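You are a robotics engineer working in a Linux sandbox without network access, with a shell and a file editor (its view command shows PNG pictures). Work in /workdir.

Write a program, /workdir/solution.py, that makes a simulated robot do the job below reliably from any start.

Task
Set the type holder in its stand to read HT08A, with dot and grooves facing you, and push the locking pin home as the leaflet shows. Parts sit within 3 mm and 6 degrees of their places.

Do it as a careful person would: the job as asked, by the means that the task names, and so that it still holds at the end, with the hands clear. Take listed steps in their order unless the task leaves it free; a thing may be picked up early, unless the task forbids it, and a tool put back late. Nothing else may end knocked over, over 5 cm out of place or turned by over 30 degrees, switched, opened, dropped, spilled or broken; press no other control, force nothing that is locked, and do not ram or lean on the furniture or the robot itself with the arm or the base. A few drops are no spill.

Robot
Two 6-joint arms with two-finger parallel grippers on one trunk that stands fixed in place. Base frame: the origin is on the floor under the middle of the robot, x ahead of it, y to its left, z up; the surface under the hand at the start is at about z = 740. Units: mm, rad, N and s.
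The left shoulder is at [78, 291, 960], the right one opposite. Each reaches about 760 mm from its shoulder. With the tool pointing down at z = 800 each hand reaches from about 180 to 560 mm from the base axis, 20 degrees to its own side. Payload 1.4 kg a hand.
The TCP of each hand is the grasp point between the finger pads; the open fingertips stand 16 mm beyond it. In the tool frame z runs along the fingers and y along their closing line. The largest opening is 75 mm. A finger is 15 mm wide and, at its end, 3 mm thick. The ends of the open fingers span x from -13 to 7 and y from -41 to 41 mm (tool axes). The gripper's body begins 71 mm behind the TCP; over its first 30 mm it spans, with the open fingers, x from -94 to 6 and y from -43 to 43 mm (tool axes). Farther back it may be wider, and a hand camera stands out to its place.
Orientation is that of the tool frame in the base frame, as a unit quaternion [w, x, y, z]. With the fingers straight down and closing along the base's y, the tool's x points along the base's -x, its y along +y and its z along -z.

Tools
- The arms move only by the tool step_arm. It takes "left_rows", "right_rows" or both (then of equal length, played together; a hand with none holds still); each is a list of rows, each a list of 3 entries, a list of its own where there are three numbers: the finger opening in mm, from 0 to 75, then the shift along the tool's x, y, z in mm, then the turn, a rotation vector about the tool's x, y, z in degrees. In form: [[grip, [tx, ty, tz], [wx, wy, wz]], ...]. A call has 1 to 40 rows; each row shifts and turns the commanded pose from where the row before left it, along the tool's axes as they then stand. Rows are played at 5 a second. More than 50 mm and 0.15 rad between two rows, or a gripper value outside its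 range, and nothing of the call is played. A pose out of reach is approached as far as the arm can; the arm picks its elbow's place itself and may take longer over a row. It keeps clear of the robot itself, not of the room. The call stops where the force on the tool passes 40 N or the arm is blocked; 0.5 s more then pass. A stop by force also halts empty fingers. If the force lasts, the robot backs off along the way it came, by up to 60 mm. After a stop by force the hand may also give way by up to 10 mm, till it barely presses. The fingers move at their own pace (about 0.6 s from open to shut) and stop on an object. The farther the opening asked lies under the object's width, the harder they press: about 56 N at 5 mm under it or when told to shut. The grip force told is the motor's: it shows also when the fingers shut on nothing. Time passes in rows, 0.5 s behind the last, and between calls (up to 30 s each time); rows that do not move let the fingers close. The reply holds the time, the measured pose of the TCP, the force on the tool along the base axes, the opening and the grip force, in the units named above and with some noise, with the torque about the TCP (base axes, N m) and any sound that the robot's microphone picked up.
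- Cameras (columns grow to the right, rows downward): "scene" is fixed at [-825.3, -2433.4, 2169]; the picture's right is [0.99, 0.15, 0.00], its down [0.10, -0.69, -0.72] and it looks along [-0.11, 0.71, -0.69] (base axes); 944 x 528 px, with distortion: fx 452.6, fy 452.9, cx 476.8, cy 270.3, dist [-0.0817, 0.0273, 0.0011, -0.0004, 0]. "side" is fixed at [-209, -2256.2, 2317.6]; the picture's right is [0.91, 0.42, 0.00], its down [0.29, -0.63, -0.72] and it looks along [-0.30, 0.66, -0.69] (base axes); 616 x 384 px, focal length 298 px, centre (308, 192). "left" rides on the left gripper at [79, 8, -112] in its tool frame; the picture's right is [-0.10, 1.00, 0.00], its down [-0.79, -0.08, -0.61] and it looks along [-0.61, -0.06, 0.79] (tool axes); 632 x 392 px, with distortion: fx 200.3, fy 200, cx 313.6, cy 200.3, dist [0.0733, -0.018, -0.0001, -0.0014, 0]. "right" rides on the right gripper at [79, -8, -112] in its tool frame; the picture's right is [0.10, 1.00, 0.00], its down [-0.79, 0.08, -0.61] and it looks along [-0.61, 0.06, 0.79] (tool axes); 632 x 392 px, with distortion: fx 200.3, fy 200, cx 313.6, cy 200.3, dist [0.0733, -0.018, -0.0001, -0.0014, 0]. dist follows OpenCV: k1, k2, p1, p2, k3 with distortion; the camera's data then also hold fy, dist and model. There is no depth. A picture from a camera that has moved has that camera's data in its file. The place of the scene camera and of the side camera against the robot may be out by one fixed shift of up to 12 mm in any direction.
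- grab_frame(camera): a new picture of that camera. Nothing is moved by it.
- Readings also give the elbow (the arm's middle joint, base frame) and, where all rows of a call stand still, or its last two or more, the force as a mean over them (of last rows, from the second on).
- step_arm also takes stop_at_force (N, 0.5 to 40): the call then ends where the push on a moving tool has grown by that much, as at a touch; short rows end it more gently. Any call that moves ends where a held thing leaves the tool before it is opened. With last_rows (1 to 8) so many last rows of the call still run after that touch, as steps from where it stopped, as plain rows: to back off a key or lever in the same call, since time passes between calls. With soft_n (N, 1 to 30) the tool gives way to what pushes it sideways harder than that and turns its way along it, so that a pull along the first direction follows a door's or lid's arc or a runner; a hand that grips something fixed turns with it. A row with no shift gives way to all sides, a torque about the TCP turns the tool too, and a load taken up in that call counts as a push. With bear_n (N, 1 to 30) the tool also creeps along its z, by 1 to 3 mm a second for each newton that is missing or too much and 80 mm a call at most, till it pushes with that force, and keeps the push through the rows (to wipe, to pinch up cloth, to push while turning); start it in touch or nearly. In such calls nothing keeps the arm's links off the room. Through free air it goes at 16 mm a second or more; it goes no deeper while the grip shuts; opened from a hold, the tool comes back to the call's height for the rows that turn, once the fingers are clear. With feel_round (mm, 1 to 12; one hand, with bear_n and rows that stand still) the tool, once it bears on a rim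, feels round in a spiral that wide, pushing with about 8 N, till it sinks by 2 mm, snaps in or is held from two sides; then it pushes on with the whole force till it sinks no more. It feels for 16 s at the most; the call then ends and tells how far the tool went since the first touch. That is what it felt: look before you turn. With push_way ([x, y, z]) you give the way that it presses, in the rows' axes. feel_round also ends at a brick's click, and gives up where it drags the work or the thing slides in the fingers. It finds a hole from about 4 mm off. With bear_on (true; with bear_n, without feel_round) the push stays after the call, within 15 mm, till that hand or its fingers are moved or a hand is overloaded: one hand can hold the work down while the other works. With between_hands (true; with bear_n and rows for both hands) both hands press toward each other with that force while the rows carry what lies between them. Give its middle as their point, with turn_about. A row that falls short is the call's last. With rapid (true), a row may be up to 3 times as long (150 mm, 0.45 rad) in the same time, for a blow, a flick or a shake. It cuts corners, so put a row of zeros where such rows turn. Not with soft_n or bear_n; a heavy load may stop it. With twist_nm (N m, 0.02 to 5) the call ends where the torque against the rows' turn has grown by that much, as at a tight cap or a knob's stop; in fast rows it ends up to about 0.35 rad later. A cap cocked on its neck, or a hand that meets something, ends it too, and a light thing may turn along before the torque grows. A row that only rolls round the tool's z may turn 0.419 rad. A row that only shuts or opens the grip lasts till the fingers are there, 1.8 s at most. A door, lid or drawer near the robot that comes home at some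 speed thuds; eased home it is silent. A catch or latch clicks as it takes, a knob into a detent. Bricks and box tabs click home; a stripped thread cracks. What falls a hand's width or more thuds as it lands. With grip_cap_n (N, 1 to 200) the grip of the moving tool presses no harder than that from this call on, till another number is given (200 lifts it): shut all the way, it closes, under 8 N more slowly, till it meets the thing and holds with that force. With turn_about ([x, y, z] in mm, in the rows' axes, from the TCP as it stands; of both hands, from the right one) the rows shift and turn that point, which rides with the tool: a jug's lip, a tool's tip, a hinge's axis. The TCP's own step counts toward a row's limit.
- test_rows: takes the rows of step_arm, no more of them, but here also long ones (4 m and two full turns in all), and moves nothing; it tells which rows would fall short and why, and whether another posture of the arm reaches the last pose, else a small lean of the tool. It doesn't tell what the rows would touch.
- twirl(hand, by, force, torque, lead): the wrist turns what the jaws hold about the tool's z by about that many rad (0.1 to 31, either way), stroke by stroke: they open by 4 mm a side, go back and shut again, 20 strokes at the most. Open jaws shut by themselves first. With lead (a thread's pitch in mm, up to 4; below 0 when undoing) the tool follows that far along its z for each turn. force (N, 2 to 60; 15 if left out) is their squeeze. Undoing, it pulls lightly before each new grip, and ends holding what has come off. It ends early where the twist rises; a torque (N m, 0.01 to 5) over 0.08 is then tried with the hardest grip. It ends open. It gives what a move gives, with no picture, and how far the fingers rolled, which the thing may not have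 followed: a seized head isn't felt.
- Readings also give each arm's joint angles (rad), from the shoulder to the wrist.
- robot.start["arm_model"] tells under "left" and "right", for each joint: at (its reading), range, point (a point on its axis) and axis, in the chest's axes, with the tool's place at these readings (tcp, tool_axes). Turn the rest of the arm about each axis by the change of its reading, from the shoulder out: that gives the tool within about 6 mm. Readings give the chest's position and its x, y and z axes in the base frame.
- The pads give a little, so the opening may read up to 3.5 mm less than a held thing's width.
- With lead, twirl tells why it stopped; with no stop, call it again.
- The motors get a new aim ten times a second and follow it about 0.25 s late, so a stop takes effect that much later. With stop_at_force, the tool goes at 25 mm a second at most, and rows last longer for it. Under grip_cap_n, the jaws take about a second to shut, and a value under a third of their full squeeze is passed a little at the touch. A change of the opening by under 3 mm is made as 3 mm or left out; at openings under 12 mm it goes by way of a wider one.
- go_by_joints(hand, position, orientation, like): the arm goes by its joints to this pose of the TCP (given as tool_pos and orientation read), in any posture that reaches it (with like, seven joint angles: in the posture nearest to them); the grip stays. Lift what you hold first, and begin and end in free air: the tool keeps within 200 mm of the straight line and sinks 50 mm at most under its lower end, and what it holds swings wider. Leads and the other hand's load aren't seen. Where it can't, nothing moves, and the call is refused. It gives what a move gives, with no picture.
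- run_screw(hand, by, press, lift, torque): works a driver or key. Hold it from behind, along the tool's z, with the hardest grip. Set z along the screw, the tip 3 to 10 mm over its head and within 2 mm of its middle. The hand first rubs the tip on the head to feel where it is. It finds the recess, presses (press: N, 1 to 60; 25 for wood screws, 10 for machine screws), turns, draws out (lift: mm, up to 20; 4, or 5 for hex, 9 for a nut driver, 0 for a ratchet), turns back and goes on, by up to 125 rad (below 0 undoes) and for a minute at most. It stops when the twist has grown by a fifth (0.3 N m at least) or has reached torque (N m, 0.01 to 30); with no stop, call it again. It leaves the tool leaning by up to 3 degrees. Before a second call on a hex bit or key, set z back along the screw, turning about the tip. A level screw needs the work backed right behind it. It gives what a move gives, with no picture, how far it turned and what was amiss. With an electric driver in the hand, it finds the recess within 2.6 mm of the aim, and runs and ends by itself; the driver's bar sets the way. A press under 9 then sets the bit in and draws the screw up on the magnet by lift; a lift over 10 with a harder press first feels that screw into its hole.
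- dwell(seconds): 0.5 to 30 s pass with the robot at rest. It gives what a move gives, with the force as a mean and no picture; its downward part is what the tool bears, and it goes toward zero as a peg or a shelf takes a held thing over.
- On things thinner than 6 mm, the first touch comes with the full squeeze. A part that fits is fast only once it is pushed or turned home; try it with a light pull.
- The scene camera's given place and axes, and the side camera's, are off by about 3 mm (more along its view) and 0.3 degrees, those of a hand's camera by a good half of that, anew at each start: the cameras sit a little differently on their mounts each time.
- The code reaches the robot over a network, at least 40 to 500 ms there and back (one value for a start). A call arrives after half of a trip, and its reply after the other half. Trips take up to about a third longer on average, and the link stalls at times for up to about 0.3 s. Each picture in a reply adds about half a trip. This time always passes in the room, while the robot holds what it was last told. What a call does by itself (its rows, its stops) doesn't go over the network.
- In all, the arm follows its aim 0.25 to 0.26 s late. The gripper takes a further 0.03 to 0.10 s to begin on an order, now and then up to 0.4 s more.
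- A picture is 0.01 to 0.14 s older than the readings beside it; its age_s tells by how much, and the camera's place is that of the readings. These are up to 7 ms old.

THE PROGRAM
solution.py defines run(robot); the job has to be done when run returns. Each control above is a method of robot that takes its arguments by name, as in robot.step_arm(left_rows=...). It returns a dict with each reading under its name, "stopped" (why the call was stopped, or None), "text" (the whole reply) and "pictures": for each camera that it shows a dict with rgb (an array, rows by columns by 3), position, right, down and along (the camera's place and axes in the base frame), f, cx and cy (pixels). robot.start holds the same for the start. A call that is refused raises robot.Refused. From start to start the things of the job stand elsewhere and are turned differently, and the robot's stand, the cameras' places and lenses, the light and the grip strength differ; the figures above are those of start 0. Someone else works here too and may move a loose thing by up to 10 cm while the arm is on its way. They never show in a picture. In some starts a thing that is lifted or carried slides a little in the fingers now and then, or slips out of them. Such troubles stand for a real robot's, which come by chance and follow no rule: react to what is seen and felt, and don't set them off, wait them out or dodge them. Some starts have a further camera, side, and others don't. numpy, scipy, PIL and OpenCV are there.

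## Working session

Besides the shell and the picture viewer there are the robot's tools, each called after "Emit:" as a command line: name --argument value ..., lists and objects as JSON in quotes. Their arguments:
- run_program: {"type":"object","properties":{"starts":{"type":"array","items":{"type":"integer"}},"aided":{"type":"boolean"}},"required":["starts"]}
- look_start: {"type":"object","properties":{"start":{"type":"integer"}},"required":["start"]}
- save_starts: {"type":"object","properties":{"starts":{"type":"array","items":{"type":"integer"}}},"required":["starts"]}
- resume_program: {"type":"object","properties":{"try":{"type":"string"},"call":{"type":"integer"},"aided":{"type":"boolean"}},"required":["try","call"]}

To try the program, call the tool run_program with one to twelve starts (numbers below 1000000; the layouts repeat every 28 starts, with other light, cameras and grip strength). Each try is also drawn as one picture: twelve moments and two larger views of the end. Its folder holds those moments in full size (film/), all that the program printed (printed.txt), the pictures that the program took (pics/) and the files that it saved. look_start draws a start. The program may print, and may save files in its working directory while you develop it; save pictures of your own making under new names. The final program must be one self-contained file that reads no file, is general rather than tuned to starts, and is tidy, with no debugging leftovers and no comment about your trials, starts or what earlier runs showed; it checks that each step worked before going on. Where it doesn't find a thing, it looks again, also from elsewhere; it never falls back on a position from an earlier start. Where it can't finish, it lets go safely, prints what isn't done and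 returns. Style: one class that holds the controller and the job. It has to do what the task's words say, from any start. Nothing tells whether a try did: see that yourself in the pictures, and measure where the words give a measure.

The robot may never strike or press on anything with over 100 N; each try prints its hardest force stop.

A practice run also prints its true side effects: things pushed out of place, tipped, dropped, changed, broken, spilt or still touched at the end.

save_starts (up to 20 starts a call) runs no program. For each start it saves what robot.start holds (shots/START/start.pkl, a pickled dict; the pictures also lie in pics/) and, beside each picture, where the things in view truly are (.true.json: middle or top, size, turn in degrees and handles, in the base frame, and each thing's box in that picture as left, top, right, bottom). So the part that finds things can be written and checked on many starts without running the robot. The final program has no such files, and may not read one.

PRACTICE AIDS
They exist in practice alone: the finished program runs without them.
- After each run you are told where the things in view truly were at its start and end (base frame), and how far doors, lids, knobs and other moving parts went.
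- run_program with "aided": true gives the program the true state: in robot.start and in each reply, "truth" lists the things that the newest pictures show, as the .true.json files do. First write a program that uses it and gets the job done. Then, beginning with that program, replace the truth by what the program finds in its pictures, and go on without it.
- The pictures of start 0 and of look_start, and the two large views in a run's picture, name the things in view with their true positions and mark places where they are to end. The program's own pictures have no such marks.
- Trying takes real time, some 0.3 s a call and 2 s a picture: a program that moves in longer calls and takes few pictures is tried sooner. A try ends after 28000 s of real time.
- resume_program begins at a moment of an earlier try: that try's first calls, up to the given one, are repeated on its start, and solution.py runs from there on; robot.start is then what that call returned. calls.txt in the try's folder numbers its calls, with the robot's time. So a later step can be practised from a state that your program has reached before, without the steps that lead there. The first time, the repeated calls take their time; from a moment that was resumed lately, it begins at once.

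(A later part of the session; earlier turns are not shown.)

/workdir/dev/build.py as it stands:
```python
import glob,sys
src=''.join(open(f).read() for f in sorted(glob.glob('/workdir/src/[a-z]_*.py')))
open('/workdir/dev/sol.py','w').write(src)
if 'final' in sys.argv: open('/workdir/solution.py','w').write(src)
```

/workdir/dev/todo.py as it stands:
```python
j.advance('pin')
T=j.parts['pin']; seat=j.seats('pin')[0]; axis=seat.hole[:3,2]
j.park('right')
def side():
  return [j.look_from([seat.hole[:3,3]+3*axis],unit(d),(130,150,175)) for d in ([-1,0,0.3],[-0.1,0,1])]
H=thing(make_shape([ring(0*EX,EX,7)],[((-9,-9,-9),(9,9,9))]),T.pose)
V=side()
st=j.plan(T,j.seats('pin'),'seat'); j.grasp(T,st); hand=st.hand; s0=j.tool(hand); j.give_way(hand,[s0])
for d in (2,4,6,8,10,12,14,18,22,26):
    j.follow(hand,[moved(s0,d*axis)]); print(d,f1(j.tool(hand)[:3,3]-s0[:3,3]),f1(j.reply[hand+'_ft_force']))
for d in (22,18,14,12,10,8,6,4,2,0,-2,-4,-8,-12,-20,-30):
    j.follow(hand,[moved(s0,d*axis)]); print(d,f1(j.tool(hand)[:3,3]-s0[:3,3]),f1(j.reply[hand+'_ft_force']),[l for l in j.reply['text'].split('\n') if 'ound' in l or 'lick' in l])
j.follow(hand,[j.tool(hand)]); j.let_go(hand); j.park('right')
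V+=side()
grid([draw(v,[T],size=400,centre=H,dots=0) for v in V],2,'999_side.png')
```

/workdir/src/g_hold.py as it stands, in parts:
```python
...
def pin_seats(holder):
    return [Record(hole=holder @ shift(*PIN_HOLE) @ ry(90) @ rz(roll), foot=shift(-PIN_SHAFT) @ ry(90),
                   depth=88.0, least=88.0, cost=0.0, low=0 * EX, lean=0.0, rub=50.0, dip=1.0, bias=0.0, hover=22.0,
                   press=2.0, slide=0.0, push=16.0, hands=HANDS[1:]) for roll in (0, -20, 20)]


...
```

```bash
cd /workdir; cat src/m_ctrl.py src/n_find.py
```

```text
# ---------------------------------------------------------------- the robot and its job

ORDER = ("holder", *WORD, "pin")
PROBES = [(0, 0), (-3.5, 0), (3.5, 0), (-2, 3), (2, -3), (2, 3), (-2, -3), (-7, 0), (7, 0)]  # mm down and aside
STIFFNESS = np.array([300, 380, 340, 23, 27, 20.0])  # N m / rad
FRICTION = np.radians([0.06, 0.28, 0.14, 0.38, 0.40, 0.42])
CRUISE = 825.0  # the lowest point of a hand and its load in travel
PARKED = {"left": leaning(290, 335, 950), "right": leaning(310, -370, 950)}
OUTLOOKS = leaning(0, 0, 0, *lattice(range(-180, 180, 20), range(-45, 31, 15), (-25, 0, 25)).T)
SIGHTS = unit([(0, 0, 1), (0, -0.4, 1), (0.7, -0.2, 1), (-0.7, -0.2, 1)])  # in a camera's frame
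SURVEY = {"left": [(260, 290, 900, -10, 0, -30), (360, 320, 900, -80, -5, -15), (520, 290, 890, -100, -15, 10),
                   (540, 180, 900, -120, -5, 30), (350, 100, 910, -130, -30, 20), (490, 40, 890, -130, 10, 5),
                   (230, 70, 930, 0, 15, 20), (510, 30, 900, 70, -25, -25), (470, 340, 890, 80, 20, 10),
                   (280, 220, 900, 110, -25, 15), (270, 260, 950, 80, 5, -35)],
          "right": [(350, -200, 900, -90, -30, 15), (230, -10, 950, -20, 20, 25), (440, -220, 890, -80, 25, -5),
                    (420, 60, 900, -40, -25, 10), (280, -90, 900, 100, -25, -5), (520, 30, 900, 120, -20, -25),
                    (430, -210, 890, 100, 35, 5), (540, -130, 920, 130, 0, -30), (240, -210, 960, 90, 30, -5)]}


class Trouble(Exception):
    """A step that did not work."""


def other_hand(hand):
    return HANDS[hand == "left"]


class TypeSetter:
    """Drives both arms and does the job."""

    def __init__(self, robot):
        self.robot = robot
        self.reply = robot.start
        self.things, self.fixed, self.misses, self.parts, self.last_seen = [], [], [], {}, {}
        self.stand = self.area = self.room = None
        self.surveys = 0
        self.arms = {hand: arm_geometry(robot.start["arm_model"][hand]) for hand in HANDS}
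        for hand, arm in self.arms.items():
            picture = robot.start["pictures"][hand]
            tool = robot.start["arm_model"][hand]
            arm.aim = axes_frame(tool["tool_axes"], np.array(tool["tcp"]) + SHOULDER_Z * EZ)
            arm.mount = inv(arm.aim) @ camera_pose(picture)
            arm.lens = lens_of(picture)
            arm.q = arm.goal = solve_joints(arm, arm.aim)[0]
            arm.errors, arm.lag, arm.slack, arm.trim = np.zeros(24), np.zeros(6), np.zeros(6), np.zeros(6)
            arm.grip, arm.hue, arm.held, arm.masks = 75.0, None, None, {}

    # ------------------------------------------------------------ readings

    def note(self, reply):
        self.reply = reply
        for hand, arm in self.arms.items():
            q = solve_joints(arm, read_pose(reply, hand))[0]
            moved = np.abs(q - arm.q) > 0.003
            arm.lag = np.where(moved, np.sign(q - arm.q), arm.lag)
            arm.q = q
            if arm.held:
                arm.held.pose = self.tool(hand) @ arm.held.grip
        return reply

    def frames(self, hand):
        """Where the links and the tool truly are."""
        arm = self.arms[hand]
        return link_frames(arm, arm.q + joint_error(arm, gravity_load(link_frames(arm, arm.q)), arm.lag))

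    def tool(self, hand):
        return self.frames(hand)[6]

    def motor_angles(self, hand, pose):
        """The joint readings at which the tool truly has this pose."""
        arm = self.arms[hand]
        q = solve_joints(arm, pose)[0]
        return q - joint_error(arm, gravity_load(link_frames(arm, q)), arm.lag)

    def opening(self, hand):
        return self.reply[hand + "_width"]

    def holding(self, thing):
        return next((hand for hand in HANDS if self.arms[hand].held is thing), None)

    def clear_pixels(self, hand, view):
        """Where the robot itself is not in a camera's picture."""
        arm, other, width = self.arms[hand], other_hand(hand), round(self.opening(hand))
        if width not in arm.masks:
            arm.masks[width] = own_hand_mask(arm.lens, true_mount(arm), width)
        return 1 - (arm.masks[width] | other_arm_mask(view, self.frames(other), self.opening(other)))

    def look(self, hand):
        arm = self.arms[hand]
        picture = self.robot.grab_frame(camera=hand)["pictures"][hand]
        q = solve_joints(arm, camera_pose(picture) @ inv(arm.mount))[0]
        view = Record(hand=hand, rgb=picture["rgb"], lens=arm.lens, q=q, lag=arm.lag, scatter=np.zeros(6),
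                      load=gravity_load(link_frames(arm, q)))
        place_view(arm, view)
        view.clear = self.clear_pixels(hand, view)
        add_colours(view)
        add_edges(view)
        if arm.hue is not None:
            mark_table(view, arm.hue)
        return view

    # ------------------------------------------------------------ room to move

    def others(self, *apart):
        """The known things but these and those in the hands."""
        return [thing for thing in self.things if not self.holding(thing) and all(thing is not t for t in apart)]

    def distance(self, P, apart=()):
        """How far points are from the table, the trunk and all that stands on the table."""
        d = P[..., 2] - TALLEST if self.room is None else room_distance(self.room, P)
        near = P[..., 0] < 230
        d[near] = np.minimum(d[near], box_distance(P[near], TRUNK))
        low = P[..., 2] < TALLEST + 50
        P, gap = P[low], d[low]
        for thing in self.others(*apart):
            near = np.sum((P - thing.pose[:3, 3]) ** 2, axis=1) < (thing.shape.radius + 30) ** 2
            gap[near] = np.minimum(gap[near], box_distance(apply(inv(thing.pose), P[near]), thing.shape.boxes))
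        d[low] = gap
        return d

    def body(self, hand, poses, opening, load):
        """Points of the hand, its load and the forearm at each tool pose, and the room to allow round each."""
        points, room = hand_points(round(self.opening(hand) if opening is None else opening))
        if load is not None:
            points, room = np.vstack([points, load]), np.r_[room, np.zeros(len(load))]
        beads, radii = arm_beads(link_frames(self.arms[hand], solve_joints(self.arms[hand], poses)[0]))
        return np.concatenate([apply(poses, points), beads[:, 5:]], axis=1), np.r_[room, radii[5:]]

    def clearance(self, hand, poses, opening=None, load=None, apart=()):
        """The room that an arm has at each tool pose; load holds points that ride in the tool."""
        P, room = self.body(hand, np.asarray(poses), opening, load)
        return np.min(self.distance(P, apart) - room, axis=1)

    def arm_gap(self, hand, poses):
        """The room between the arms with one of them at each tool pose."""
        other = other_hand(hand)
        P, room = self.body(hand, np.asarray(poses), None, self.load(hand))
        some = (np.arange(len(room)) % 5 == 0) | (room > 10)
        P, frames = P[:, some], self.frames(other)
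        centres, sizes = arm_beads(frames)
        gap = np.minimum(box_distance(apply(inv(frames[6]), P), HAND_OUTLINE),
                         np.min(norm(P[:, :, None] - centres) - sizes, axis=2) - 20)
        held = self.arms[other].held
        if held:
            gap = np.minimum(gap, box_distance(apply(inv(held.pose), P), held.shape.boxes))
        return np.min(gap - room[some], axis=1) - 10

    def freedom(self, hand, poses):
        return np.minimum(self.clearance(hand, poses, load=self.load(hand)), self.arm_gap(hand, poses))

    def load(self, hand):
        held = self.arms[hand].held
        return None if held is None else apply(held.grip, held.shape.skin)

    def joint_line(self, hand, A, B, stride=32.0):
        """Tool poses from A to B with all joints moving evenly."""
        arm = self.arms[hand]
        a, b = solve_joints(arm, np.array([A, B]))[0]
        poses = tool_pose(arm, np.linspace(a, b, 21))
        pace = max(norm(np.diff(poses[:, :3, 3], axis=0)).max() / stride,
                   angle_between(poses[1:], poses[:-1]).max() / (stride * 0.19))
        return list(tool_pose(arm, np.linspace(a, b, int(20 * pace) + 2)[1:]))

    def route(self, hand, goal):
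        """Stops on a free way to the goal, or None."""
        start = self.tool(hand)
        ends = np.array([start, goal])
        least = np.minimum(self.freedom(hand, ends) - 1.5, 15)
        tried = {}

        def free(A, B):
            key = A.tobytes() + B.tobytes()
            if key not in tried:
                poses = np.array(self.joint_line(hand, A, B, 14.0))
                gone = norm(poses[:, None, :3, 3] - ends[:, :3, 3])
                need = np.minimum((least + 0.15 * gone).min(axis=1), 15)
                tried[key] = np.all(self.freedom(hand, poses) >= need)
            return tried[key]

        def above(M):
            inward = unit((self.arms[hand].links[0] - M[:3, 3]) * [1, 1, 0])
            poses = [moved(M, up * EZ + back * inward) for up in (35, 70, 110, 160) for back in (0, 45, -45)]
            return [M] + [pose for pose in poses if solve_joints(self.arms[hand], pose)[1] > 0.05]

        side = 1 if hand == "left" else -1
        hubs = [[]] + [[leaning(x, side * y, 960, -20 * side, 15)] for x, y in ((380, 220), (330, 330), (400, 80))]
        ways = [[start, A, *hub, B, goal] for hub in hubs for A in above(start) for B in above(goal)]
        ways.sort(key=lambda way: norm(np.diff(np.array(way)[:, :3, 3], axis=0)).sum() + 200 * len(way))
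        for way in ways:
            if free(*way[:2]) and free(*way[-2:]) and all(free(A, B) for A, B in zip(way[1:-2], way[2:-1])):
                return way
        return None

    # ------------------------------------------------------------ motion

    def rows(self, hand, aims):
        """The rows that take the arm's aim through these poses, and where they leave it."""
        arm, rows = self.arms[hand], []
        end = arm.aim
        for aim in aims:
            count = int(max(norm(aim[:3, 3] - end[:3, 3]) / 45, angle_between(aim, end) / 8)) + 1
            for pose in between(end, aim, count):
                step = inv(end) @ pose
                move, turn = step[:3, 3].round(1), np.degrees(rotation_vector(step)).round(1)
                rows.append([float(arm.grip), move.tolist(), turn.tolist()])
                end = end @ frame(rotation(np.radians(turn)), move)
        return rows, end

    def play(self, hand, aims):
        arm = self.arms[hand]
        rows, arm.aim = self.rows(hand, aims)
        for first in range(0, len(rows), 40):
            reply = self.note(self.robot.step_arm(**{hand + "_rows": rows[first:first + 40]}))
            if reply["stopped"] or "out of reach" in reply["text"]:
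                arm.aim = read_pose(reply, hand)
                arm.slack, arm.trim = np.zeros(6), np.zeros(6)
                raise Trouble(f"the {hand} arm stopped short: {reply['stopped'] or 'out of reach'}")

    def follow(self, hand, poses, force=np.zeros(3), at=np.zeros(3), hold=2):
        """Moves through poses, with leads for friction, the load and a force (one, or one per pose) at a tool point."""
        arm, aims = self.arms[hand], []
        weight = arm.held.shape.weight if arm.held else 0.0
        for pose, push in zip(poses, np.broadcast_to(force, (len(poses), 3))):
            goal, margin = solve_joints(arm, pose)
            if margin < -0.3:
                raise Trouble(f"a place is out of the {hand} arm's reach")
            arm.slack, arm.goal = np.clip(arm.slack + 2 * (goal - arm.goal), -FRICTION, FRICTION), goal
            q = self.motor_angles(hand, pose)
            frames = link_frames(arm, q)
            torque = (push @ jacobian(frames, apply(frames[6], at))[:3]
                      + weight * jacobian(frames, apply(frames[6], 15 * EZ))[2]) / 1000
            aims.append(tool_pose(arm, q + arm.slack + arm.trim + torque / STIFFNESS))
        self.play(hand, aims + aims[-1:] * hold)

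    def straight(self, hand, pose, stride=12.0, **options):
        start = self.tool(hand)
        count = int(max(norm(pose[:3, 3] - start[:3, 3]), angle_between(start, pose) / 0.3) / stride) + 1
        self.follow(hand, between(start, pose, count), **options)

    def settle(self, hand, pose, within=0.9):
        arm = self.arms[hand]
        for _ in range(5):
            tool = self.tool(hand)
            if norm(tool[:3, 3] - pose[:3, 3]) < within and angle_between(tool, pose) < 0.6 * within:
                break
            short = self.motor_angles(hand, pose) - arm.q
            arm.slack = np.clip(arm.slack + 1.5 * short, -FRICTION, FRICTION)
            arm.trim = arm.trim + 0.5 * short
            self.follow(hand, [pose], hold=1)

    def travel(self, hand, goal):
        """Goes by a free way, if there is one."""
        way = self.route(hand, goal) if self.arm_gap(hand, [goal])[0] > 0 else None
        if not way:
            return False
        poses = [pose for A, B in zip(way, way[1:]) if A is way[0] or not np.allclose(A, B)
                 for pose in self.joint_line(hand, A, B)]
        if self.arm_gap(hand, poses).min() < 50:
            aims = [tool_pose(self.arms[hand], self.motor_angles(hand, pose)) for pose in poses]
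            if "would meet" in self.robot.test_rows(**{hand + "_rows": self.rows(hand, aims)[0][:40]})["text"]:
                return False
        self.follow(hand, poses, hold=3)
        return True

    def give_way(self, hand, poses):
        """Takes the other arm away if it is near these poses."""
        if self.arm_gap(hand, poses).min() < 30:
            self.park(other_hand(hand))

    def move(self, hand, goal, further=()):
        self.give_way(hand, [goal, *further])
        if not self.travel(hand, goal):
            self.park(other_hand(hand))
            if not self.travel(hand, goal):
                raise Trouble(f"no free way for the {hand} arm")

    def park(self, hand):
        if norm(self.tool(hand)[:3, 3] - PARKED[hand][:3, 3]) > 30 and not self.travel(hand, PARKED[hand]):
            raise Trouble(f"no free way back for the {hand} arm")

    def raised(self, hand, tool, way=EZ):
        """The tool's pose drawn up to the height of travel, or as near to it as the arm reaches."""
        lowest = self.body(hand, tool[None], None, self.load(hand))[0][..., 2].min()
        poses = moved(tool, np.outer(np.linspace(0, max(CRUISE - lowest, 10) / way[2], 12), way))
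        return poses[np.flatnonzero(np.r_[solve_joints(self.arms[hand], poses[1:])[1] < 0.03, True])[0]]

    def rise(self, hand):
        tool = self.tool(hand)
        high = self.raised(hand, tool, EZ if self.arms[hand].held else way_up(tool))
        self.follow(hand, [twisted(tool, twist_between(tool, high) * share) for share in np.linspace(0.2, 1, 9) ** 2])

    def set_grip(self, hand, opening):
        self.arms[hand].grip = opening
        self.play(hand, [self.arms[hand].aim])

    # ------------------------------------------------------------ looking

    def look_at(self, hand, points, liking, reach=(175, 215, 270, 330, 400)):
        """A picture of the points from the free place whose line of sight is liked best, or None."""
        arm, points, here = self.arms[hand], np.array(points), self.tool(hand)
        targets = apply(arm.mount, (np.array(reach)[:, None, None] * SIGHTS).reshape(-1, 3))
        poses = (shift(*points.mean(axis=0)) @ OUTLOOKS[:, None] @ shift(*-targets.T)).reshape(-1, 4, 4)
        poses = np.concatenate([[here], poses[solve_joints(arm, poses)[1] > 0.12]])
        sights = (poses @ arm.mount)[:, :3, 3] - points.mean(axis=0)
        merits = (liking(unit(sights)) - np.maximum(norm(sights), reach[0]) / 700 - angle_between(poses, here) / 1500
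                  - norm(poses[:, :3, 3] - here[:3, 3]) / 4000 + 0.1 * (np.arange(len(poses)) == 0))
        order, tried = np.argsort(-merits), 0
        things = [thing for thing in self.others() if box_distance(apply(inv(thing.pose), points), thing.shape.boxes).min() > 0]
        for some in np.array_split(order, len(order) // 60 + 1):
            for i in some[(self.clearance(hand, poses[some]) > 18) & (self.arm_gap(hand, poses[some]) > 33)]:
                view = Record(lens=arm.lens, pose=poses[i] @ true_mount(arm))
                view.clear = erode(self.clear_pixels(hand, view), 9)
                ray = points.mean(axis=0) + np.outer(np.arange(25, 150, 5), unit(sights[i]))
                if in_sight(view, points, things).all() and (self.room is None or room_distance(self.room, ray).min() > 0):
                    if i == 0 or self.travel(hand, poses[i]):
                        return self.look(hand)
                    tried += 1
                    if tried > 3:
                        return None
        return None

    def look_from(self, points, direction, reach=(175, 215, 270)):
        """A picture of the points from about this direction, by the free hand that is better placed."""
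        middle, free = np.mean(points, axis=0), [hand for hand in HANDS if not self.arms[hand].held]

        def nearest_sight(hand):
            arm = self.arms[hand]
            poses = shift(*middle) @ OUTLOOKS @ shift(*-apply(arm.mount, reach[0] * EZ))
            sights = unit((poses @ arm.mount)[:, :3, 3] - middle) @ direction
            return np.max(sights * (solve_joints(arm, poses)[1] > 0.12)) - norm(self.tool(hand)[:3, 3] - middle) / 4000

        for hand in sorted(free, key=nearest_sight, reverse=True):
            other = other_hand(hand)
            if other in free and norm(self.tool(other)[:2, 3] - middle[:2]) < 250:
                self.travel(other, PARKED[other])
            view = self.look_at(hand, points, lambda sights: 2 * sights @ direction, reach)
            if view:
                return view
        return None

    def look_round(self, point, count=6):
        """Pictures of a place and its surroundings from all sides."""
        point = np.r_[point[:2], TABLE + 45]
        views = [self.look_from([point], unit([np.cos(angle), np.sin(angle), 1.1 + 0.7 * (k % 2)]), (230, 270))
                 for k, angle in enumerate(np.linspace(0, 2 * np.pi, count, endpoint=False))]
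        return [view for view in views if view]

    def survey(self, turn=0):
        """Pictures of the whole table from both hands."""
        views = []
        for hand in HANDS[::-1]:
            self.park(other_hand(hand))
            for place in SURVEY[hand]:
                pose = leaning(*place) @ rz(turn)
                if solve_joints(self.arms[hand], pose)[1] > 0.03 and self.travel(hand, pose):
                    views.append(self.look(hand))
        return views

    def calibrate(self, views):
        for hand, arm in self.arms.items():
            own = [view for view in views if view.hand == hand]
            arm.hue = table_hue(own)
            for view in own:
                mark_table(view, arm.hue)
        for reach, cell, sigma, step in ((16, 3, 5, 16), (8, 1.5, 1.5, 28), (4, 1.2, 0.7, 24)):
            miss = adjust_errors(self.arms, views, match_table(views, reach, cell, step), sigma)
        for arm in self.arms.values():
            arm.masks = {}
        return miss

    # ------------------------------------------------------------ finding things

    def take_stock(self):
        """Calibrates the arms, finds the stand and the parts, and maps what else is on the table."""
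        views = self.survey()
        self.calibrate(views)
        for turn in (20, -20, None):
            solid, extent = hull(vote(views))
            self.stand = find_fixture(STAND, views, solid, extent, 25)
            if self.stand and self.stand.agreement > 0.4:
                break
            if turn is None:
                raise Trouble("the stand isn't found")
            views = views[::2] + self.survey(turn)
        self.things, self.fixed = [self.stand], [self.stand]
        self.area = extent & (VOXELS[:, 1].reshape(GRID)[..., 0] > self.stand.pose[1, 3] - 330)
        for shape, name in ((TYPE_BLOCK, None), (HOLDER, "holder"), (HOLDER_BLOCK, None), (PIN, "pin"), (TYPE, "type")):
            if name:
                self.search(shape, views, self.area)
            else:
                block = find_fixture(shape, views, solid, self.area, 45, self.things)
                self.things += [block] if block and block.agreement > 0.4 else []
        self.room = map_room(views, self.things, self.stand)

    def search(self, shape, views, area):
        """Looks in pictures for parts of a shape and takes note of those that show well."""
        votes = vote(views)
        if shape is TYPE:
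            found = [thing for thing in find_types(views, votes, area[..., None], self.things)
                     if thing.evidence > READABLE or thing.agreement > 0.57]
        elif shape is HOLDER:
            found = [find_holder(views, hull(votes)[0], area, self.things)]
        else:
            found = [find_pin(views, votes, area, self.things)]
        for thing in found:
            if thing and (shape is TYPE or thing.agreement > (0.44 if shape is HOLDER else 0.36)):
                self.things.append(thing)
                thing.name = thing.name if shape is TYPE else "holder" if shape is HOLDER else "pin"
                self.enrol(thing)

    def enrol(self, thing):
        """Files a part under its name, in place of any earlier sighting."""
        if thing.shape is not TYPE or thing.evidence > READABLE:
            earlier = self.parts.get(thing.name, thing)
            if earlier is not thing and not any(earlier is other for other in self.fixed):
                self.forget(earlier)
            self.parts.setdefault(thing.name, thing)

    def forget(self, thing):
        self.things = [other for other in self.things if other is not thing]
        self.parts = {name: part for name, part in self.parts.items() if part is not thing}

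    def inspect(self, thing):
        """Looks at a part from more sides until it is sure what it is and which way it faces."""
        views, thing.inspected = [], True
        normals = np.vstack([-EY, EY, EZ, -EZ, EX, -EX]) @ thing.pose[:3, :3].T
        for normal in normals[normals[:, 2] > -0.6][:6 if thing.shape is TYPE else 2]:
            if thing.sure:
                break
            rim = np.max(thing.shape.boxes[0] @ thing.pose[:3, :3].T @ normal)
            view = self.look_from([thing.pose[:3, 3] + (rim + 1) * normal], unit(normal + 0.6 * EZ))
            views += [view] if view else []
            if views and thing.shape is TYPE:
                refit(thing, views, spread(0.8, 1), others=self.others(thing), reaches=(3, 2, 1.5))
                read_type(thing, [view] if view else [], self.others(thing))
                if len(views) > 1 and thing.agreement < 0.35:
                    self.lose(thing)
                    return False
                self.enrol(thing)
            elif views:
                turn_to_dot(thing, views, self.others(thing))
        return thing.sure
```

```bash
cd /workdir; cat src/p_plan.py src/q_job.py
```

```text
    # ------------------------------------------------------------ planning

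    def effort(self, hand, tools, lift=35):
        """A quick guess of how awkward it is to come down to each tool pose; inf where it can't be done."""
        tilt = np.degrees(np.arccos(np.clip(-tools[:, 2, 2], -1, 1)))
        costs, some = np.full(len(tools), np.inf), np.flatnonzero(tilt < 62)
        some = some[(np.min(tools[some, 2] @ HAND_CORNERS.T, axis=1) > TABLE + 1)
                    & (np.max(tools[some, 1] @ HAND_CORNERS.T, axis=1) < self.room.wall - 12)]
        margin = solve_joints(self.arms[hand], np.array([tools[some], shift(z=lift) @ tools[some]]))[1].min(axis=0)
        costs[some] = np.where(margin > 0.08, (tilt[some] / 35) ** 2 + 0.1 / np.maximum(margin, 0.08), np.inf)
        return costs

    def access(self, hand, thing, pose, grasps):
        """The cost of each grasp of a thing at a pose, and the opening to come with."""
        costs, openings = self.effort(hand, pose @ grasps), np.zeros(len(grasps))
        some = np.flatnonzero(np.isfinite(costs))
        tools, best = pose @ grasps[some], np.full(len(some), np.inf)
        for play, cost in ((16, 0), (8, 1.5)):
            opening, trying = round(thing.shape.width + play), np.flatnonzero(best > cost + 1)
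            way = moved(tools[trying], np.array([0, 12, 30])[:, None, None] * way_up(tools[trying])).reshape(-1, 4, 4)
            room = self.clearance(hand, way, opening, apart=[thing])
            if thing.shape is HOLDER:
                room[box_distance(apply(inv(pose) @ way, hand_points(opening)[0][::3]), HOLDER.boxes).min(axis=1) < 3] = 0
            cost = cost + crowding(room.reshape(3, -1).min(axis=0))
            openings[some[trying[cost < best[trying]]]] = opening
            best[trying] = np.minimum(best[trying], cost)
        costs[some] += best
        return costs, openings

    def seating(self, hand, thing, seat, grasps):
        """The cost of seating a part with each grasp."""
        if hand not in seat.hands:
            return np.full(len(grasps), np.inf)
        stages = [seat_pose(seat, seat.hover, 0, seat.lean), seat_pose(seat, -1, 0, seat.lean),
                  seat_pose(seat, -seat.least), seat_pose(seat, -seat.depth)]
        costs = seat.cost + np.max([self.effort(hand, stage @ grasps, 0) for stage in stages[:3]], axis=0)
        some = np.flatnonzero(np.isfinite(costs))
        room = [self.clearance(hand, stage @ grasps[some], thing.shape.width + 4, apart=[thing]) for stage in stages]
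        costs[some] += crowding(np.min(room[:3], axis=0) + bool(self.holding(thing))) + 1.0 * (room[3] < 1.5)
        return costs

    def resting_places(self, thing):
        """Poses in which a part could stand on open parts of the table, and their costs."""
        def room(P):
            return np.where(at_voxels(self.room.table[..., None], P), self.distance(P * [1, 1, 0] + (TABLE + 7) * EZ, [thing]), 0)

        spots, radii = lattice(range(240, 600, 20), range(-200, 400, 20), [TABLE]), np.arange(0, 105, 8)
        spokes = rz(np.arange(0, 360, 15))[:, :3, 0]
        free = np.all(room(spots[:, None, None] + radii[:, None, None] * spokes) > 6, axis=2)
        free = radii[np.cumprod(free, axis=1).sum(axis=1) - 1] * free[:, 0]
        to_stand = norm(spots - self.stand.pose[:3, 3])
        costs = (120 / (free + 1.0) + norm(spots - thing.pose[:3, 3]) / 400 + to_stand / 600
                 + 9 * (free < min(thing.shape.reach, 30) + 10) + 9 * (to_stand < 110))
        places = distinct(shift(*spots.T), -costs, 10, np.zeros((1, 3)), 60)
        costs = costs[cKDTree(spots).query(places[:, :3, 3])[1]]
        rests = [(place @ rz(yaw) @ rest, near + cost) for place, near in zip(places, costs) if near < 9
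                 for rest, cost in thing.shape.rests for yaw in range(0, 360, 45)]
        poses, costs = np.array([pose for pose, _ in rests]).reshape(-1, 4, 4), np.array([cost for _, cost in rests])
        P = apply(poses, thing.shape.skin[::4])
        fits = np.all(room(P[:, :, None] + 14 * spokes[::4]) > 6, axis=(1, 2))
        return poses[fits], costs[fits]

    def plan(self, thing, seats, only=None):
        """The next carry of a part: to its "seat", else to a "rest" where it can be gripped anew. None if there is no way."""
        grasps, weak, bearer = thing.shape.grasps, thing.shape.costs, self.holding(thing)
        if bearer:
            grasps, weak = np.concatenate([grasps, [inv(thing.grip)]]), np.r_[weak, np.inf]
            start, openings = np.full((2, 2, len(grasps)), np.inf)
            start[HANDS.index(bearer), -1] = 0
        else:
            start, openings = np.swapaxes([self.access(hand, thing, thing.pose, grasps) for hand in HANDS], 0, 1)
            start += weak

        def carry(costs, **goal):
            side, k = np.unravel_index(costs.argmin(), costs.shape)[-2:]
            return Record(hand=HANDS[side], grasp=grasps[k], opening=openings[side, k], cost=costs.min(), **goal)

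        direct, finish = None, np.inf
        if seats:
            ways = np.array([[self.seating(hand, thing, seat, grasps) for hand in HANDS] for seat in seats])
            finish, k = ways.min(axis=0), np.min(start + ways, axis=(1, 2)).argmin()
            if only != "rest" and np.isfinite(start + ways[k]).any():
                direct = carry(start + ways[k], seat=seats[k])
            if only == "seat" or direct and direct.cost < finish.min() + REGRASP:
                return direct
        rests, prices = self.resting_places(thing)
        efforts = np.array([[self.effort(hand, rest @ grasps) for hand in HANDS] for rest in rests]) + crowding(16)
        checked = []
        while len(rests) and len(checked) < 16:
            onward, worth = finish, prices
            for _ in range(3 if seats else 0):
                worth = prices + REGRASP + np.min(efforts + weak + onward, axis=(1, 2))
                onward = np.minimum(finish, np.min(efforts + worth[:, None, None], axis=0))
            costs = np.min(start + efforts, axis=(1, 2)) + worth
            costs[checked] -= 0.3 * len(checked)
            k = costs.argmin()
            if not costs[k] < (direct.cost if direct else np.inf):
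                break
            if k in checked:
                return carry(start + efforts[k] + worth[k], seat=None, rest=rests[k])
            efforts[k] = [self.access(hand, thing, rests[k], grasps)[0] for hand in HANDS]
            checked.append(k)
        return direct

    # ------------------------------------------------------------ handling

    def check_place(self, hand, thing, reach):
        """Makes sure from the hand's camera that a part still lies about where it was."""
        view, before = self.look(hand), thing.pose
        refit(thing, [view], spread((2, 2, 0.4), (0.4, 0.4, 3)), across_view(view, before[:3, 3], reach) * [1, 1, 0],
              self.others(thing), reaches=(3, 2, 1.5, 1.5), wobble=0.2)
        if thing.samples < 25:
            thing.pose = before
        elif thing.agreement < 0.33 or norm(thing.pose[:3, 3] - before[:3, 3]) > reach + 2:
            self.lose(thing)
            raise Trouble(f"the {title(thing.name)} is not where it was")

    def grasp(self, thing, step):
        hand, arm = step.hand, self.arms[step.hand]
        tool = thing.pose @ step.grasp
        self.move(hand, self.raised(hand, tool, way_up(tool)), [tool])
        self.check_place(hand, thing, 7)
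        arm.grip = step.opening
        self.straight(hand, moved(thing.pose @ step.grasp, 28 * way_up(tool)), 14)
        self.check_place(hand, thing, 3)
        tool = thing.pose @ step.grasp
        self.straight(hand, moved(tool, 3 * way_up(tool)), 6)
        self.settle(hand, moved(tool, 3 * way_up(tool)))
        self.straight(hand, moved(tool, -thing.shape.sink * way_up(tool)), 2)
        self.set_grip(hand, 0)
        arm.held, thing.grip = thing, inv(step.grasp)
        self.check_hold(hand)

    def check_hold(self, hand):
        thing = self.arms[hand].held
        if not -3.5 < self.opening(hand) - thing.shape.width < 1.5:
            self.arms[hand].held = None
            self.lose(thing)
            raise Trouble(f"the {title(thing.name)} is not in the grip")

    def lose(self, thing):
        self.last_seen[thing.name] = thing.pose[:3, 3]
        self.forget(thing)

    def two_views(self, hand, points, axis, anchored):
        """This hand's picture, and so many from the other hand that the points show from two sides of an axis."""
        held, views, eyes = [arm.held for arm in self.arms.values() if arm.held], [], []
        for k in range(3):
            across = unit(np.cross(axis, eyes[-1] if eyes else EZ))
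            view = self.look_at(other_hand(hand), points, lambda sights: np.abs(sights @ across)) if k else self.look(hand)
            if view is None:
                break
            view.trusted = not anchored or anchor(view, self.fixed, self.others(*self.fixed) + held)
            views.append(view)
            if view.trusted and in_sight(view, np.array(points), ()).any():
                eyes.append(unit(view.pose[:3, 3] - np.mean(points, axis=0)))
            if len(eyes) == 2:
                break
        return views

    def measure_grip(self, hand, points, axis, anchored, anew=True):
        """Finds how the part sits in the hand; if anchored, the arm's own error at the stand is counted in."""
        thing = self.arms[hand].held
        self.check_hold(hand)
        views, others, shape = self.two_views(hand, points, axis, anchored), self.others(), detailed(thing)
        tool = views[0].pose @ inv(true_mount(self.arms[hand]))
        poses, move, turn = [tool @ thing.grip], (1, 0.5, 1), (0.5, 1, 0.5)
        if anew:
            move, turn = (3, 0.7, 3), (0.7, 4, 0.7)
        if not views[0].trusted and len(views) > 2:
            views, move = views[1:], 3
        if anew:
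            x, z, pitch = lattice(np.arange(-10, 11, 2), np.arange(-10, 11, 2), np.arange(-30, 31, 3)).T
            slid = tool @ shift(x, 0, z + PAD) @ ry(pitch) @ shift(z=-PAD) @ thing.grip
            poses += list(distinct(slid, edge_score(shape.sketch, slid, fit_for(shape, views), 1), 3, shape.boxes[0], 6))
        fits = [refit(Record(shape=shape, pose=pose), views, spread(move, turn, tool), others=others,
                      wobble=0.3 if anchored else 0.8, reaches=(4, 3, 2, 2, 1.5, 1.5)[0 if anew else 2:]) for pose in poses]
        best = max(fits, key=lambda fit: fit.agreement + 0.08 * (fit is fits[0]))
        thing.pose, thing.agreement = best.pose, best.agreement
        thing.grip = inv(tool) @ best.pose
        return inv(self.tool(hand)) @ best.pose

    def let_go(self, hand):
        arm = self.arms[hand]
        thing, arm.held = arm.held, None
        self.set_grip(hand, thing.shape.width + 9)
        self.rise(hand)
        self.set_grip(hand, 75)

    def set_down(self, hand, thing, rest):
        self.move(hand, self.raised(hand, rest @ inv(thing.grip)), [rest @ inv(thing.grip)])
        self.check_hold(hand)
        self.straight(hand, shift(z=25) @ rest @ inv(thing.grip), 12)
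        self.measure_grip(hand, [apply(thing.pose, thing.shape.centre) - 10 * EZ], EZ, False)
        tool = rest @ inv(thing.grip)
        if not self.access(hand, thing, rest, inv(thing.grip)[None])[0][0] < np.inf:
            return self.rise(hand)
        self.straight(hand, shift(z=3) @ tool, 6)
        self.settle(hand, shift(z=3) @ tool)
        self.follow(hand, between(shift(z=3) @ tool, shift(z=-1) @ tool, 4),
                    np.outer(np.arange(4) > 1, -thing.shape.weight * EZ))
        self.let_go(hand)
        thing.pose = rest

    def lead_in(self, hand, thing, seat, grip):
        """Leans the part into the hole's mouth, rubs it to the far wall, sets it upright and lowers it.

        Gives whether it went in."""
        def tool(height, aside=0.0, lean=0.0):
            return seat_pose(seat, height, aside, lean) @ inv(grip)

        def lead(*stops):
            """A stop holds the rows to it, height, aside, lean, press, sideways force and that force's turn."""
            rows = np.vstack([np.linspace(a[1:], b[1:], b[0] + 1)[1:] for a, b in zip(stops, stops[1:])])
            forces = rows[:, 4:5] * (rz(rows[:, 5])[:, :3, :3] @ unit(seat.low)) - np.outer(rows[:, 3], EZ)
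            self.follow(hand, [tool(*row[:3]) for row in rows], forces @ seat.hole[:3, :3].T, apply(grip @ seat.foot, seat.low))
            return apply(inv(seat.hole) @ self.tool(hand) @ grip @ seat.foot, seat.low) - seat.low

        arm, bias, lean, press, slide = self.arms[hand], -seat.bias, seat.lean, seat.press, seat.slide
        self.straight(hand, tool(3, bias, lean), 2)
        self.settle(hand, tool(3, bias, lean), 0.7)
        rim = lead((0, 3, bias, lean, 0, 0, 0), (4, -2, bias, lean, press, 0, 0), (1, -2, bias, lean, press, 0, 0))[2] - seat.dip
        arm.goal = solve_joints(arm, tool(rim, bias, lean))[0]
        rubbing = [(3, rim, 0, lean, 0, slide, turn) for turn in (0, seat.rub, -seat.rub, seat.rub, -seat.rub, 0)]
        upright, entered = (8, rim - 3, 0, 0, press, slide / 2, 0), (3, -11, 0, 0, press, slide / 4, 0)
        lead((0, rim, bias, lean, 0, 0, 0), *rubbing)
        at = lead(rubbing[-1], upright)
        if at[2] > -2 or norm(at[:2]) > 7 or lead(upright, entered)[2] > -6.5:
            return False
        depths = np.linspace(seat.least, seat.depth, 9)
        room = self.clearance(hand, [seat_pose(seat, -depth) @ inv(thing.grip) for depth in depths])
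        depth = depths[np.flatnonzero(np.r_[room[1:] < 1.5, True])[0]]
        push = seat.push if depth == seat.depth else press
        lead(entered, (int(depth / 4), -depth, 0, 0, press, 0, 0), (3, -depth, 0, 0, push, 0, 0))
        return True

    def find_bore(self, hand, seat, grip):
        """Pokes round the bore's mouth with the pin's tip; gives whether it went in."""
        for down, aside in PROBES:
            outside, inside = (seat.hole @ shift(down, aside, height) @ inv(grip @ seat.foot) for height in (5, -19))
            self.straight(hand, outside, 6)
            self.settle(hand, outside)
            self.straight(hand, inside, 3, hold=3)
            if (inv(seat.hole) @ self.tool(hand) @ grip @ seat.foot)[2, 3] < -11:
                return True
            self.straight(hand, outside, 6)
        return False

    def drive(self, hand, seat, grip):
        """Pushes the pin along the bore, harder where it sticks and firmly at the end."""
        start, way = self.tool(hand), -seat.hole[:3, 2]
        length = seat.depth + 2 + (inv(seat.hole) @ start @ grip @ seat.foot)[2, 3]
        stops, push = [0.0], 0
        while push < seat.push:
            gone = (self.tool(hand)[:3, 3] - start[:3, 3]) @ way
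            if gone < stops[-1] - 4 or stops[-1] >= length:
                stops, push = stops[-1:], push + 4
            else:
                stops, push = spaced(stops[-1], min(max(gone, stops[-1]) + 16, length), 4)[1:], 0
            self.follow(hand, moved(start, np.outer(stops, way)), push * way, grip[:3, 3])

    def insert(self, hand, thing, seat):
        axis, mouth, grip = seat.hole[:3, 2], seat.hole[:3, 3], thing.grip

        def tool(height, aside=0.0, lean=seat.lean):
            return seat_pose(seat, height, aside, lean) @ inv(grip)

        self.move(hand, self.raised(hand, tool(seat.hover, 2)), [tool(0), tool(-seat.least, 0, 0)])
        for height, aside in ((seat.hover, 2), (6, -seat.bias / 2)):
            self.check_hold(hand)
            self.straight(hand, tool(height, aside), 8)
            grip = self.measure_grip(hand, [mouth + 2 * axis, apply(thing.pose @ seat.foot, -EZ)], axis, True,
                                     height == seat.hover)
            if not self.seating(hand, thing, seat, inv(thing.grip)[None])[0] < np.inf:
                return self.rise(hand)
        self.give_way(hand, [tool(0), tool(-seat.least - 30, 0, 0), shift(z=50) @ tool(-seat.least, 0, 0)])
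        entered = False
        try:
            entered = self.find_bore(hand, seat, grip) if thing.shape is PIN else self.lead_in(hand, thing, seat, grip)
        finally:
            if not entered:
                self.straight(hand, tool(seat.hover), 6)
        if not entered:
            self.misses.append((thing.name, seat.index))
            raise Trouble(f"the {title(thing.name)} didn't go in")
        self.finish(hand, thing, seat, grip)

    def finish(self, hand, thing, seat, grip):
        """Takes a part that has entered its seat home, lets go of it and checks it."""
        try:
            if thing.shape is PIN:
                self.drive(hand, seat, grip)
        finally:
            self.follow(hand, [self.tool(hand)], -thing.shape.weight * EZ)
            self.let_go(hand)
        self.check_seat(thing, seat, [self.look(hand)])

    def check_seat(self, thing, seat, views):
        """Measures from the front how far a part stands out of its seat. If it is home, it counts as fixed."""
        axis, home, others = seat.hole[:3, 2], seat_pose(seat, -seat.depth), self.others(thing)
        thing.pose = home
        for side in (0, -0.6, 0.6):
            front = self.look_from([seat.hole[:3, 3] + 8 * axis], unit(self.stand.pose[:3, :3] @ [side, -1, 0.7]))
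            views = views + [front] * bool(front)
            seen = [view for view in views if anchor(view, self.fixed, self.others(*self.fixed))]
            thing.pose = home
            refit(thing, seen, spread((0.7, 0.7, 4), 1.2, seat.hole), np.outer(np.arange(-1, seat.depth + 3, 0.7), axis),
                  others, reaches=(2, 2, 1.5, 1.5), wobble=0.3)
            if thing.agreement > 0.36:
                break
        else:
            self.lose(thing)
            raise Trouble(f"the {title(thing.name)} isn't seen in its place")
        if thing.shape is TYPE:
            read = Record(shape=TYPE, pose=thing.pose, agreement=thing.agreement)
            read_type(read, seen, others)
            if read.sure and (read.name != thing.name or angle_between(read.pose, home) > 45):
                self.forget(thing)
                self.things.append(read)
                self.enrol(read)
                raise Trouble(f"the slot for {thing.name} reads wrong")
        if (thing.pose[:3, 3] - home[:3, 3]) @ axis > 1.8:
            raise Trouble(f"the {title(thing.name)} isn't home")
        self.fixed.append(thing)

    # ------------------------------------------------------------ the job

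    def seats(self, name):
        seats = holder_seats(self.stand.pose)
        if name != "holder":
            holder = self.parts["holder"].pose if self.done("holder") else seat_pose(seats[0], -seats[0].depth)
            seats = pin_seats(holder) if name == "pin" else type_seats(holder, WORD.index(name))
        for index, seat in enumerate(seats):
            seat.index, seat.cost = index, seat.cost + self.misses.count((name, index))
        return seats

    def carry(self, thing, seats=(), only=None):
        """One carry of a part: to its seat or to an open place, as the plan has it."""
        step = self.plan(thing, seats, only)
        if step is None:
            raise Trouble(f"no way to grip the {title(thing.name)}")
        if not self.holding(thing):
            self.grasp(thing, step)
            if only == "seat":
                return self.finish(step.hand, thing, step.seat, thing.grip)
            self.rise(step.hand)
            self.check_hold(step.hand)
        if step.seat:
            self.insert(step.hand, thing, step.seat)
        else:
            self.set_down(step.hand, thing, step.rest)

    def put_aside(self, thing):
        self.carry(thing, self.seats(thing.name) if thing.sure and thing.name in ORDER else (), "rest")

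    def loose_near(self, shape, pose, gap, apart):
        """The loose parts within a gap of a shape at a pose, nearest first."""
        things = [thing for thing in self.others(apart, *self.fixed) if thing.shape in (TYPE, HOLDER, PIN)]
        gaps = [box_distance(apply(inv(pose) @ thing.pose, thing.shape.skin), shape.boxes).min() for thing in things]
        return [things[i] for i in np.argsort(gaps) if gaps[i] < gap]

    def done(self, name):
        return any(thing is self.parts.get(name) for thing in self.fixed)

    def unread(self):
        return [thing for thing in self.things if thing.shape is TYPE and self.parts.get(thing.name) is not thing]

    def find(self, name):
        """One more effort to find a part: where it was last seen, among unread types, or all over the table."""
        shape = {"holder": HOLDER, "pin": PIN}.get(name, TYPE)
        unread = self.unread() if shape is TYPE else []
        fresh = [thing for thing in unread if not hasattr(thing, "inspected")]
        loose = [thing for thing in unread if thing.pose[2, 3] < TABLE + 19 or set(LETTERS) - set(WORD) <= set(self.parts)]
        if name in self.last_seen:
            point = self.last_seen.pop(name)
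            near = norm(VOXELS[:, :2] - point[:2]).reshape(GRID)[..., 0] < 190
            self.search(shape, self.look_round(point), self.area & near)
        elif fresh:
            self.inspect(max(fresh, key=merit))
        elif loose:
            thing = max(loose, key=merit)
            del thing.inspected
            self.carry(thing)
        else:
            self.surveys += 1
            self.search(shape, self.survey(20 * (-1) ** self.surveys), self.area)

    def advance(self, name):
        """The next thing to be done for a part."""
        thing, seats = self.parts.get(name), self.seats(name)
        for arm in self.arms.values():
            if arm.held:
                return self.carry(thing, seats) if arm.held is thing else self.put_aside(arm.held)
        if thing is None:
            return self.find(name)
        if not thing.sure and not self.inspect(thing):
            return self.carry(thing) if self.parts.get(name) is thing else None
        home = seat_pose(seats[0], -seats[0].depth)
        blockers = self.loose_near(thing.shape, home, 38 if name == "holder" else 8, thing)
        if blockers:
            return self.put_aside(blockers[0])
        foot = (inv(seats[0].hole) @ thing.pose @ seats[0].foot)[:3, 3]
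        self.carry(thing, seats, "seat" if name == "pin" and norm(foot[:2]) < 6 and foot[2] < 0 else None)

    def recover(self):
        """Brings both hands up clear, open unless they still hold a part."""
        for hand, arm in self.arms.items():
            try:
                if arm.held:
                    self.check_hold(hand)
                    self.rise(hand)
            except Trouble as trouble:
                print(trouble)
            if not arm.held and arm.grip < 75:
                self.set_grip(hand, max(arm.grip, 24, self.opening(hand) + 9))
                self.rise(hand)
                self.set_grip(hand, 75)

    def attempt(self, action, *arguments):
        """Does an action; after a mishap it tells of it and gets the hands clear."""
        try:
            return action(*arguments)
        except (Trouble, self.robot.Refused, ValueError, IndexError) as mishap:
            print(mishap)
            if action != self.recover:
                self.attempt(self.recover)

    def work(self):
        self.attempt(self.take_stock)
        for name in ORDER if self.room else ():
            for _ in range(16):
                if not self.done(name):
                    self.attempt(self.advance, name)
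            if not self.done(name):
                break
        for hand, arm in self.arms.items():
            for _ in range(2):
                if arm.held:
                    self.attempt(self.put_aside, arm.held)
            self.attempt(self.park, hand)
        missing = [title(name) for name in ORDER if not self.done(name)]
        print("Not in place: " + ", ".join(missing) if missing else f"The holder reads {WORD} and is locked.")


def run(robot):
    TypeSetter(robot).work()
```

```bash
cd /workdir; sed -i 's/depth=88.0, least=88.0/depth=90.0, least=90.0/; s/push=16.0, hands=HANDS\[1:\]/push=12.0, hands=HANDS[1:]/' src/g_hold.py; cp solution.py dev/loader.py; python3 dev/build.py; echo 'j.work()' > dev/todo.py; cat L; cat dev/show.py 2>/dev/null || cat show.py; cat dev/dbg.py; du -sh runs/045* runs/034*; cat summ.py
```

```text
#!/bin/bash
cd /workdir; d=runs/$(ls runs | tail -1); [ -n "$1" ] && [ "$1" != "-" ] && d=$(ls -d runs/$(printf %03d $1)_*); echo $d; cut -c1-200 $d/log.txt | grep -v '^ *[~^]*$' | grep -E "${2:-.}"
import sys,glob,os
from dbg import *
d=sorted(glob.glob('/workdir/runs/*'))[-1] if len(sys.argv)<2 or sys.argv[1]=='-' else glob.glob(f'/workdir/runs/{int(sys.argv[1]):03d}_*')[0]
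F=sorted(glob.glob(d+'/[0-9]*.png'))
if len(sys.argv)>2: F=[f for f in F if any(os.path.basename(f).startswith(f'{int(k):03d}') for k in sys.argv[2:])]
print(d,[os.path.basename(f) for f in F])
grid([cv2.imread(f)[...,::-1] for f in F],2)
import sys,pickle,time,os
sys.path.insert(0,'/workdir/dev')
from sol import *
np.set_printoptions(precision=2,suppress=True,linewidth=190)
DOWN=ry(180)
class Logged:
    def __init__(s,r): s.r=r; s.start=r.start; s.log=[('start',{},r.start)]; s.Refused=r.Refused
    def __getattr__(s,n):
        def f(**kw):
            o=getattr(s.r,n)(**kw); s.log.append((n,kw,o)); return o
        return f
    def save(s): pickle.dump(s.log,open('log.pkl','wb'))
class Fake:
    class Refused(Exception): pass
    def __init__(s,L): s.start=L[0][2]
    def grab_frame(s,camera): return s.next
def load(run):
    import glob
    d=glob.glob(f'/workdir/runs/{int(run):03d}_*')[0] if str(run).isdigit() else run
    L=pickle.load(open(d+'/log.pkl','rb'))
    if L[0][2].get('clock',0)>0: L[0]=('start',{},pickle.load(open('/workdir/shots/%d/start.pkl'%int(d.split('start')[-1]),'rb')))
    r=Fake(L); j=TypeSetter(r); j.dir=d; j.L=L
    return j
def views(j,upto=None):
    j.views=[]
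    for i,(n,kw,o) in enumerate(j.L[1:],1):
        if 'clock' in o: j.note(o)
        if n=='grab_frame':
            j.robot.next=o; v=TypeSetter.look(j,kw['camera']); v.call=i; v.truth=o.get('truth'); j.views.append(v)
            if upto and len(j.views)>=upto: break
    return j.views
def showcal(j):
    for h,a in j.arms.items():
        p=a.errors; print(h,'off',np.degrees(p[:6]),'mount',p[6:9],np.degrees(p[9:12]),'sag',np.degrees(p[12:18]),'back',np.degrees(p[18:]))
def grid(ims,cols=3,out='/workdir/pics/m.png'):
    ims=[np.dstack([i]*3) if i.ndim==2 else i for i in ims]
    rows=[ims[i:i+cols] for i in range(0,len(ims),cols)]
    rows=[np.hstack([np.pad(i,((0,max(j.shape[0] for j in r)-i.shape[0]),(0,3),(0,0))) for i in r]) for r in rows if r]
    W=max(r.shape[1] for r in rows); cv2.imwrite(out,np.vstack([np.pad(r,((0,3),(0,W-r.shape[1]),(0,0))) for r in rows])[...,::-1].astype(np.uint8))
def euler(M): return Rotation.from_matrix(M[:3,:3]).as_euler('xyz',True)
def draw(v,things,size=460,pad=14,gain=1.,dots=True,centre=None,others=()):
    U=[project(v,outline(detailed(t),t.pose,v,[o for o in [*things,*others] if o is not t])[0]) for t in things]
    A=project(v,np.vstack([apply(t.pose,t.shape.skin) for t in (things if centre is None else [centre])])); A=A[A[:,0]>-900]
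    if not len(A): return np.zeros((size,size,3),np.uint8)
    c=(A.min(0)+A.max(0))/2;h=(A.max(0)-A.min(0)).max()/2+pad; s=size/2/h
    W=np.array([[s,0,s*(h-c[0])],[0,s,s*(h-c[1])]]);im=cv2.warpAffine(v.rgb,W,(size,size),flags=cv2.INTER_CUBIC)
    im=np.clip(255*(im/255.*gain)**(0.8 if gain>1 else 1),0,255).astype(np.uint8)
    if dots:
      for u,col in zip(U,[(0,255,0),(255,255,0),(255,0,255),(0,255,255)]*9):
        for p in u@W[:,:2].T+W[:,2]: cv2.circle(im,tuple(int(x) for x in p*16),12,col,-1,cv2.LINE_AA,4)
    return im
def thing(shape,pose): return Record(shape=shape,pose=pose)
def seterr(j,f='/workdir/dev/err11.pkl'):
    for h,(e,hue) in pickle.load(open(f,'rb')).items(): j.arms[h].errors=e; j.arms[h].hue=hue
    return j
def ps(M): return f'{M[:3,3]} {euler(M)}'
import glob
SETS={int(d.split('start')[-1]):d for d in sorted(glob.glob('/workdir/runs/01[789]_*')) if os.path.exists(d+'/log.pkl') and os.path.getsize(d+'/log.pkl')>1e7}
NAMES={'figure eight type':'8','figure zero type':'0','type holder':'holder','locking pin':'pin',**{f'letter {c} type':c.upper() for c in 'ahtvmx'}}
def dataset(s,fresh=False):
    j=load(SETS[s]); V=views(j); f=f'/workdir/dev/ck/cal{s}.pkl'
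    if fresh or not os.path.exists(f):
        t=time.time(); miss=j.calibrate(V); print(s,'cal',len(miss),np.median(miss).round(2),round(time.time()-t,1))
        pickle.dump(({h:(a.errors,a.hue) for h,a in j.arms.items()},[v.scatter for v in V]),open(f,'wb'))
    E,S=pickle.load(open(f,'rb'))
    for h,(e,hue) in E.items(): j.arms[h].errors=e; j.arms[h].hue=hue
    for v,sc in zip(V,S): v.scatter=sc; place_view(j.arms[v.hand],v); mark_table(v,j.arms[v.hand].hue)
    j.T={NAMES.get(t['name'],t['name']):t for v in V for t in v.truth}
    return j,V
PAL=np.array([(0,0,60),(200,200,200),(200,120,40),(0,0,0),(255,255,0),(255,0,0),(0,140,255),(0,200,0)],np.uint8)
def topimg(a,lo,hi,k=2.2):
    im=cv2.applyColorMap(np.clip((a[::-1,::-1]-lo)/(hi-lo)*255,0,255).astype(np.uint8),cv2.COLORMAP_TURBO)[...,::-1]
    return cv2.resize(im,None,fx=k,fy=k,interpolation=cv2.INTER_NEAREST)
def tilt(M): return np.degrees(np.arccos(np.clip(M[2,2],-1,1)))
def nearest(j,p):
    n=min(j.T,key=lambda n:norm(np.array(j.T[n]['centre'])-p)); return n,np.round(p-j.T[n]['centre'],1)
def basics(s,fresh=False):
    j,V=dataset(s); f=f'/workdir/dev/ck/bas{s}.pkl'; W=vote(V); solid,ext=hull(W)
    if fresh or not os.path.exists(f):
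        st=find_fixture(STAND,V,solid,ext,25); H=find_holder(V,solid,ext,[st]); P=find_pin(V,W,ext,[st,H]); pickle.dump([t.pose for t in (st,H,P)],open(f,'wb'))
    B=[thing(sh,p) for sh,p in zip((STAND,HOLDER,PIN),pickle.load(open(f,'rb')))]
    return j,V,W,solid,ext,B

def stocked(s,fresh=False):
    f=f'/workdir/dev/ck/stock{s}.pkl'
    if fresh or not os.path.exists(f):
        j,V=dataset(s); j.survey=lambda: V; j.calibrate=lambda v: None; t=time.time(); j.take_stock(); print('stock',round(time.time()-t,1))
        del j.survey,j.calibrate,j.views,j.L; j.robot=None; j.reply={k:v for k,v in j.reply.items() if k!='pictures'}; dump(j,f)
    return undump(f)
SHAPES=dict(TYPE=TYPE,HOLDER=HOLDER,STAND=STAND,PIN=PIN,TYPE_BLOCK=TYPE_BLOCK,HOLDER_BLOCK=HOLDER_BLOCK)
def dump(o,f):
    class P(pickle.Pickler):
        def persistent_id(s,x): return next((k for k,v in SHAPES.items() if v is x),None)
    with open(f,'wb') as h: P(h).dump(o)
def undump(f):
    class U(pickle.Unpickler):
        def persistent_load(s,k): return SHAPES[k]
    return U(open(f,'rb')).load()
def gdesc(G): return f"{G[:3,3]+PAD*G[:3,2]} x{G[:3,0].round(1)} z{G[:3,2].round(1)}"
28M	runs/045_start11
8.0M	runs/034_start11
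import json,glob,pickle
for s in range(28):
    T={}
    for f in glob.glob(f'shots/{s}/pics/*.true.json'):
        for t in json.load(open(f))['things']:
            T[t['name']]=t
    d=pickle.load(open(f'shots/{s}/start.pkl','rb'))
    print('start',s,d['left_tool_pos'],d['right_tool_pos'],list(d['pictures']), d['pictures']['left']['f'],d['pictures']['left']['rgb'].shape, d['chest position'])
    for n in sorted(T):
        if 'collet' in n or 'chuck' in n: continue
        t=T[n]; print('   ',n,t['centre'],t['yaw'],t['tilt'],t['size'] if 'letter' not in n and 'figure' not in n else '')
```

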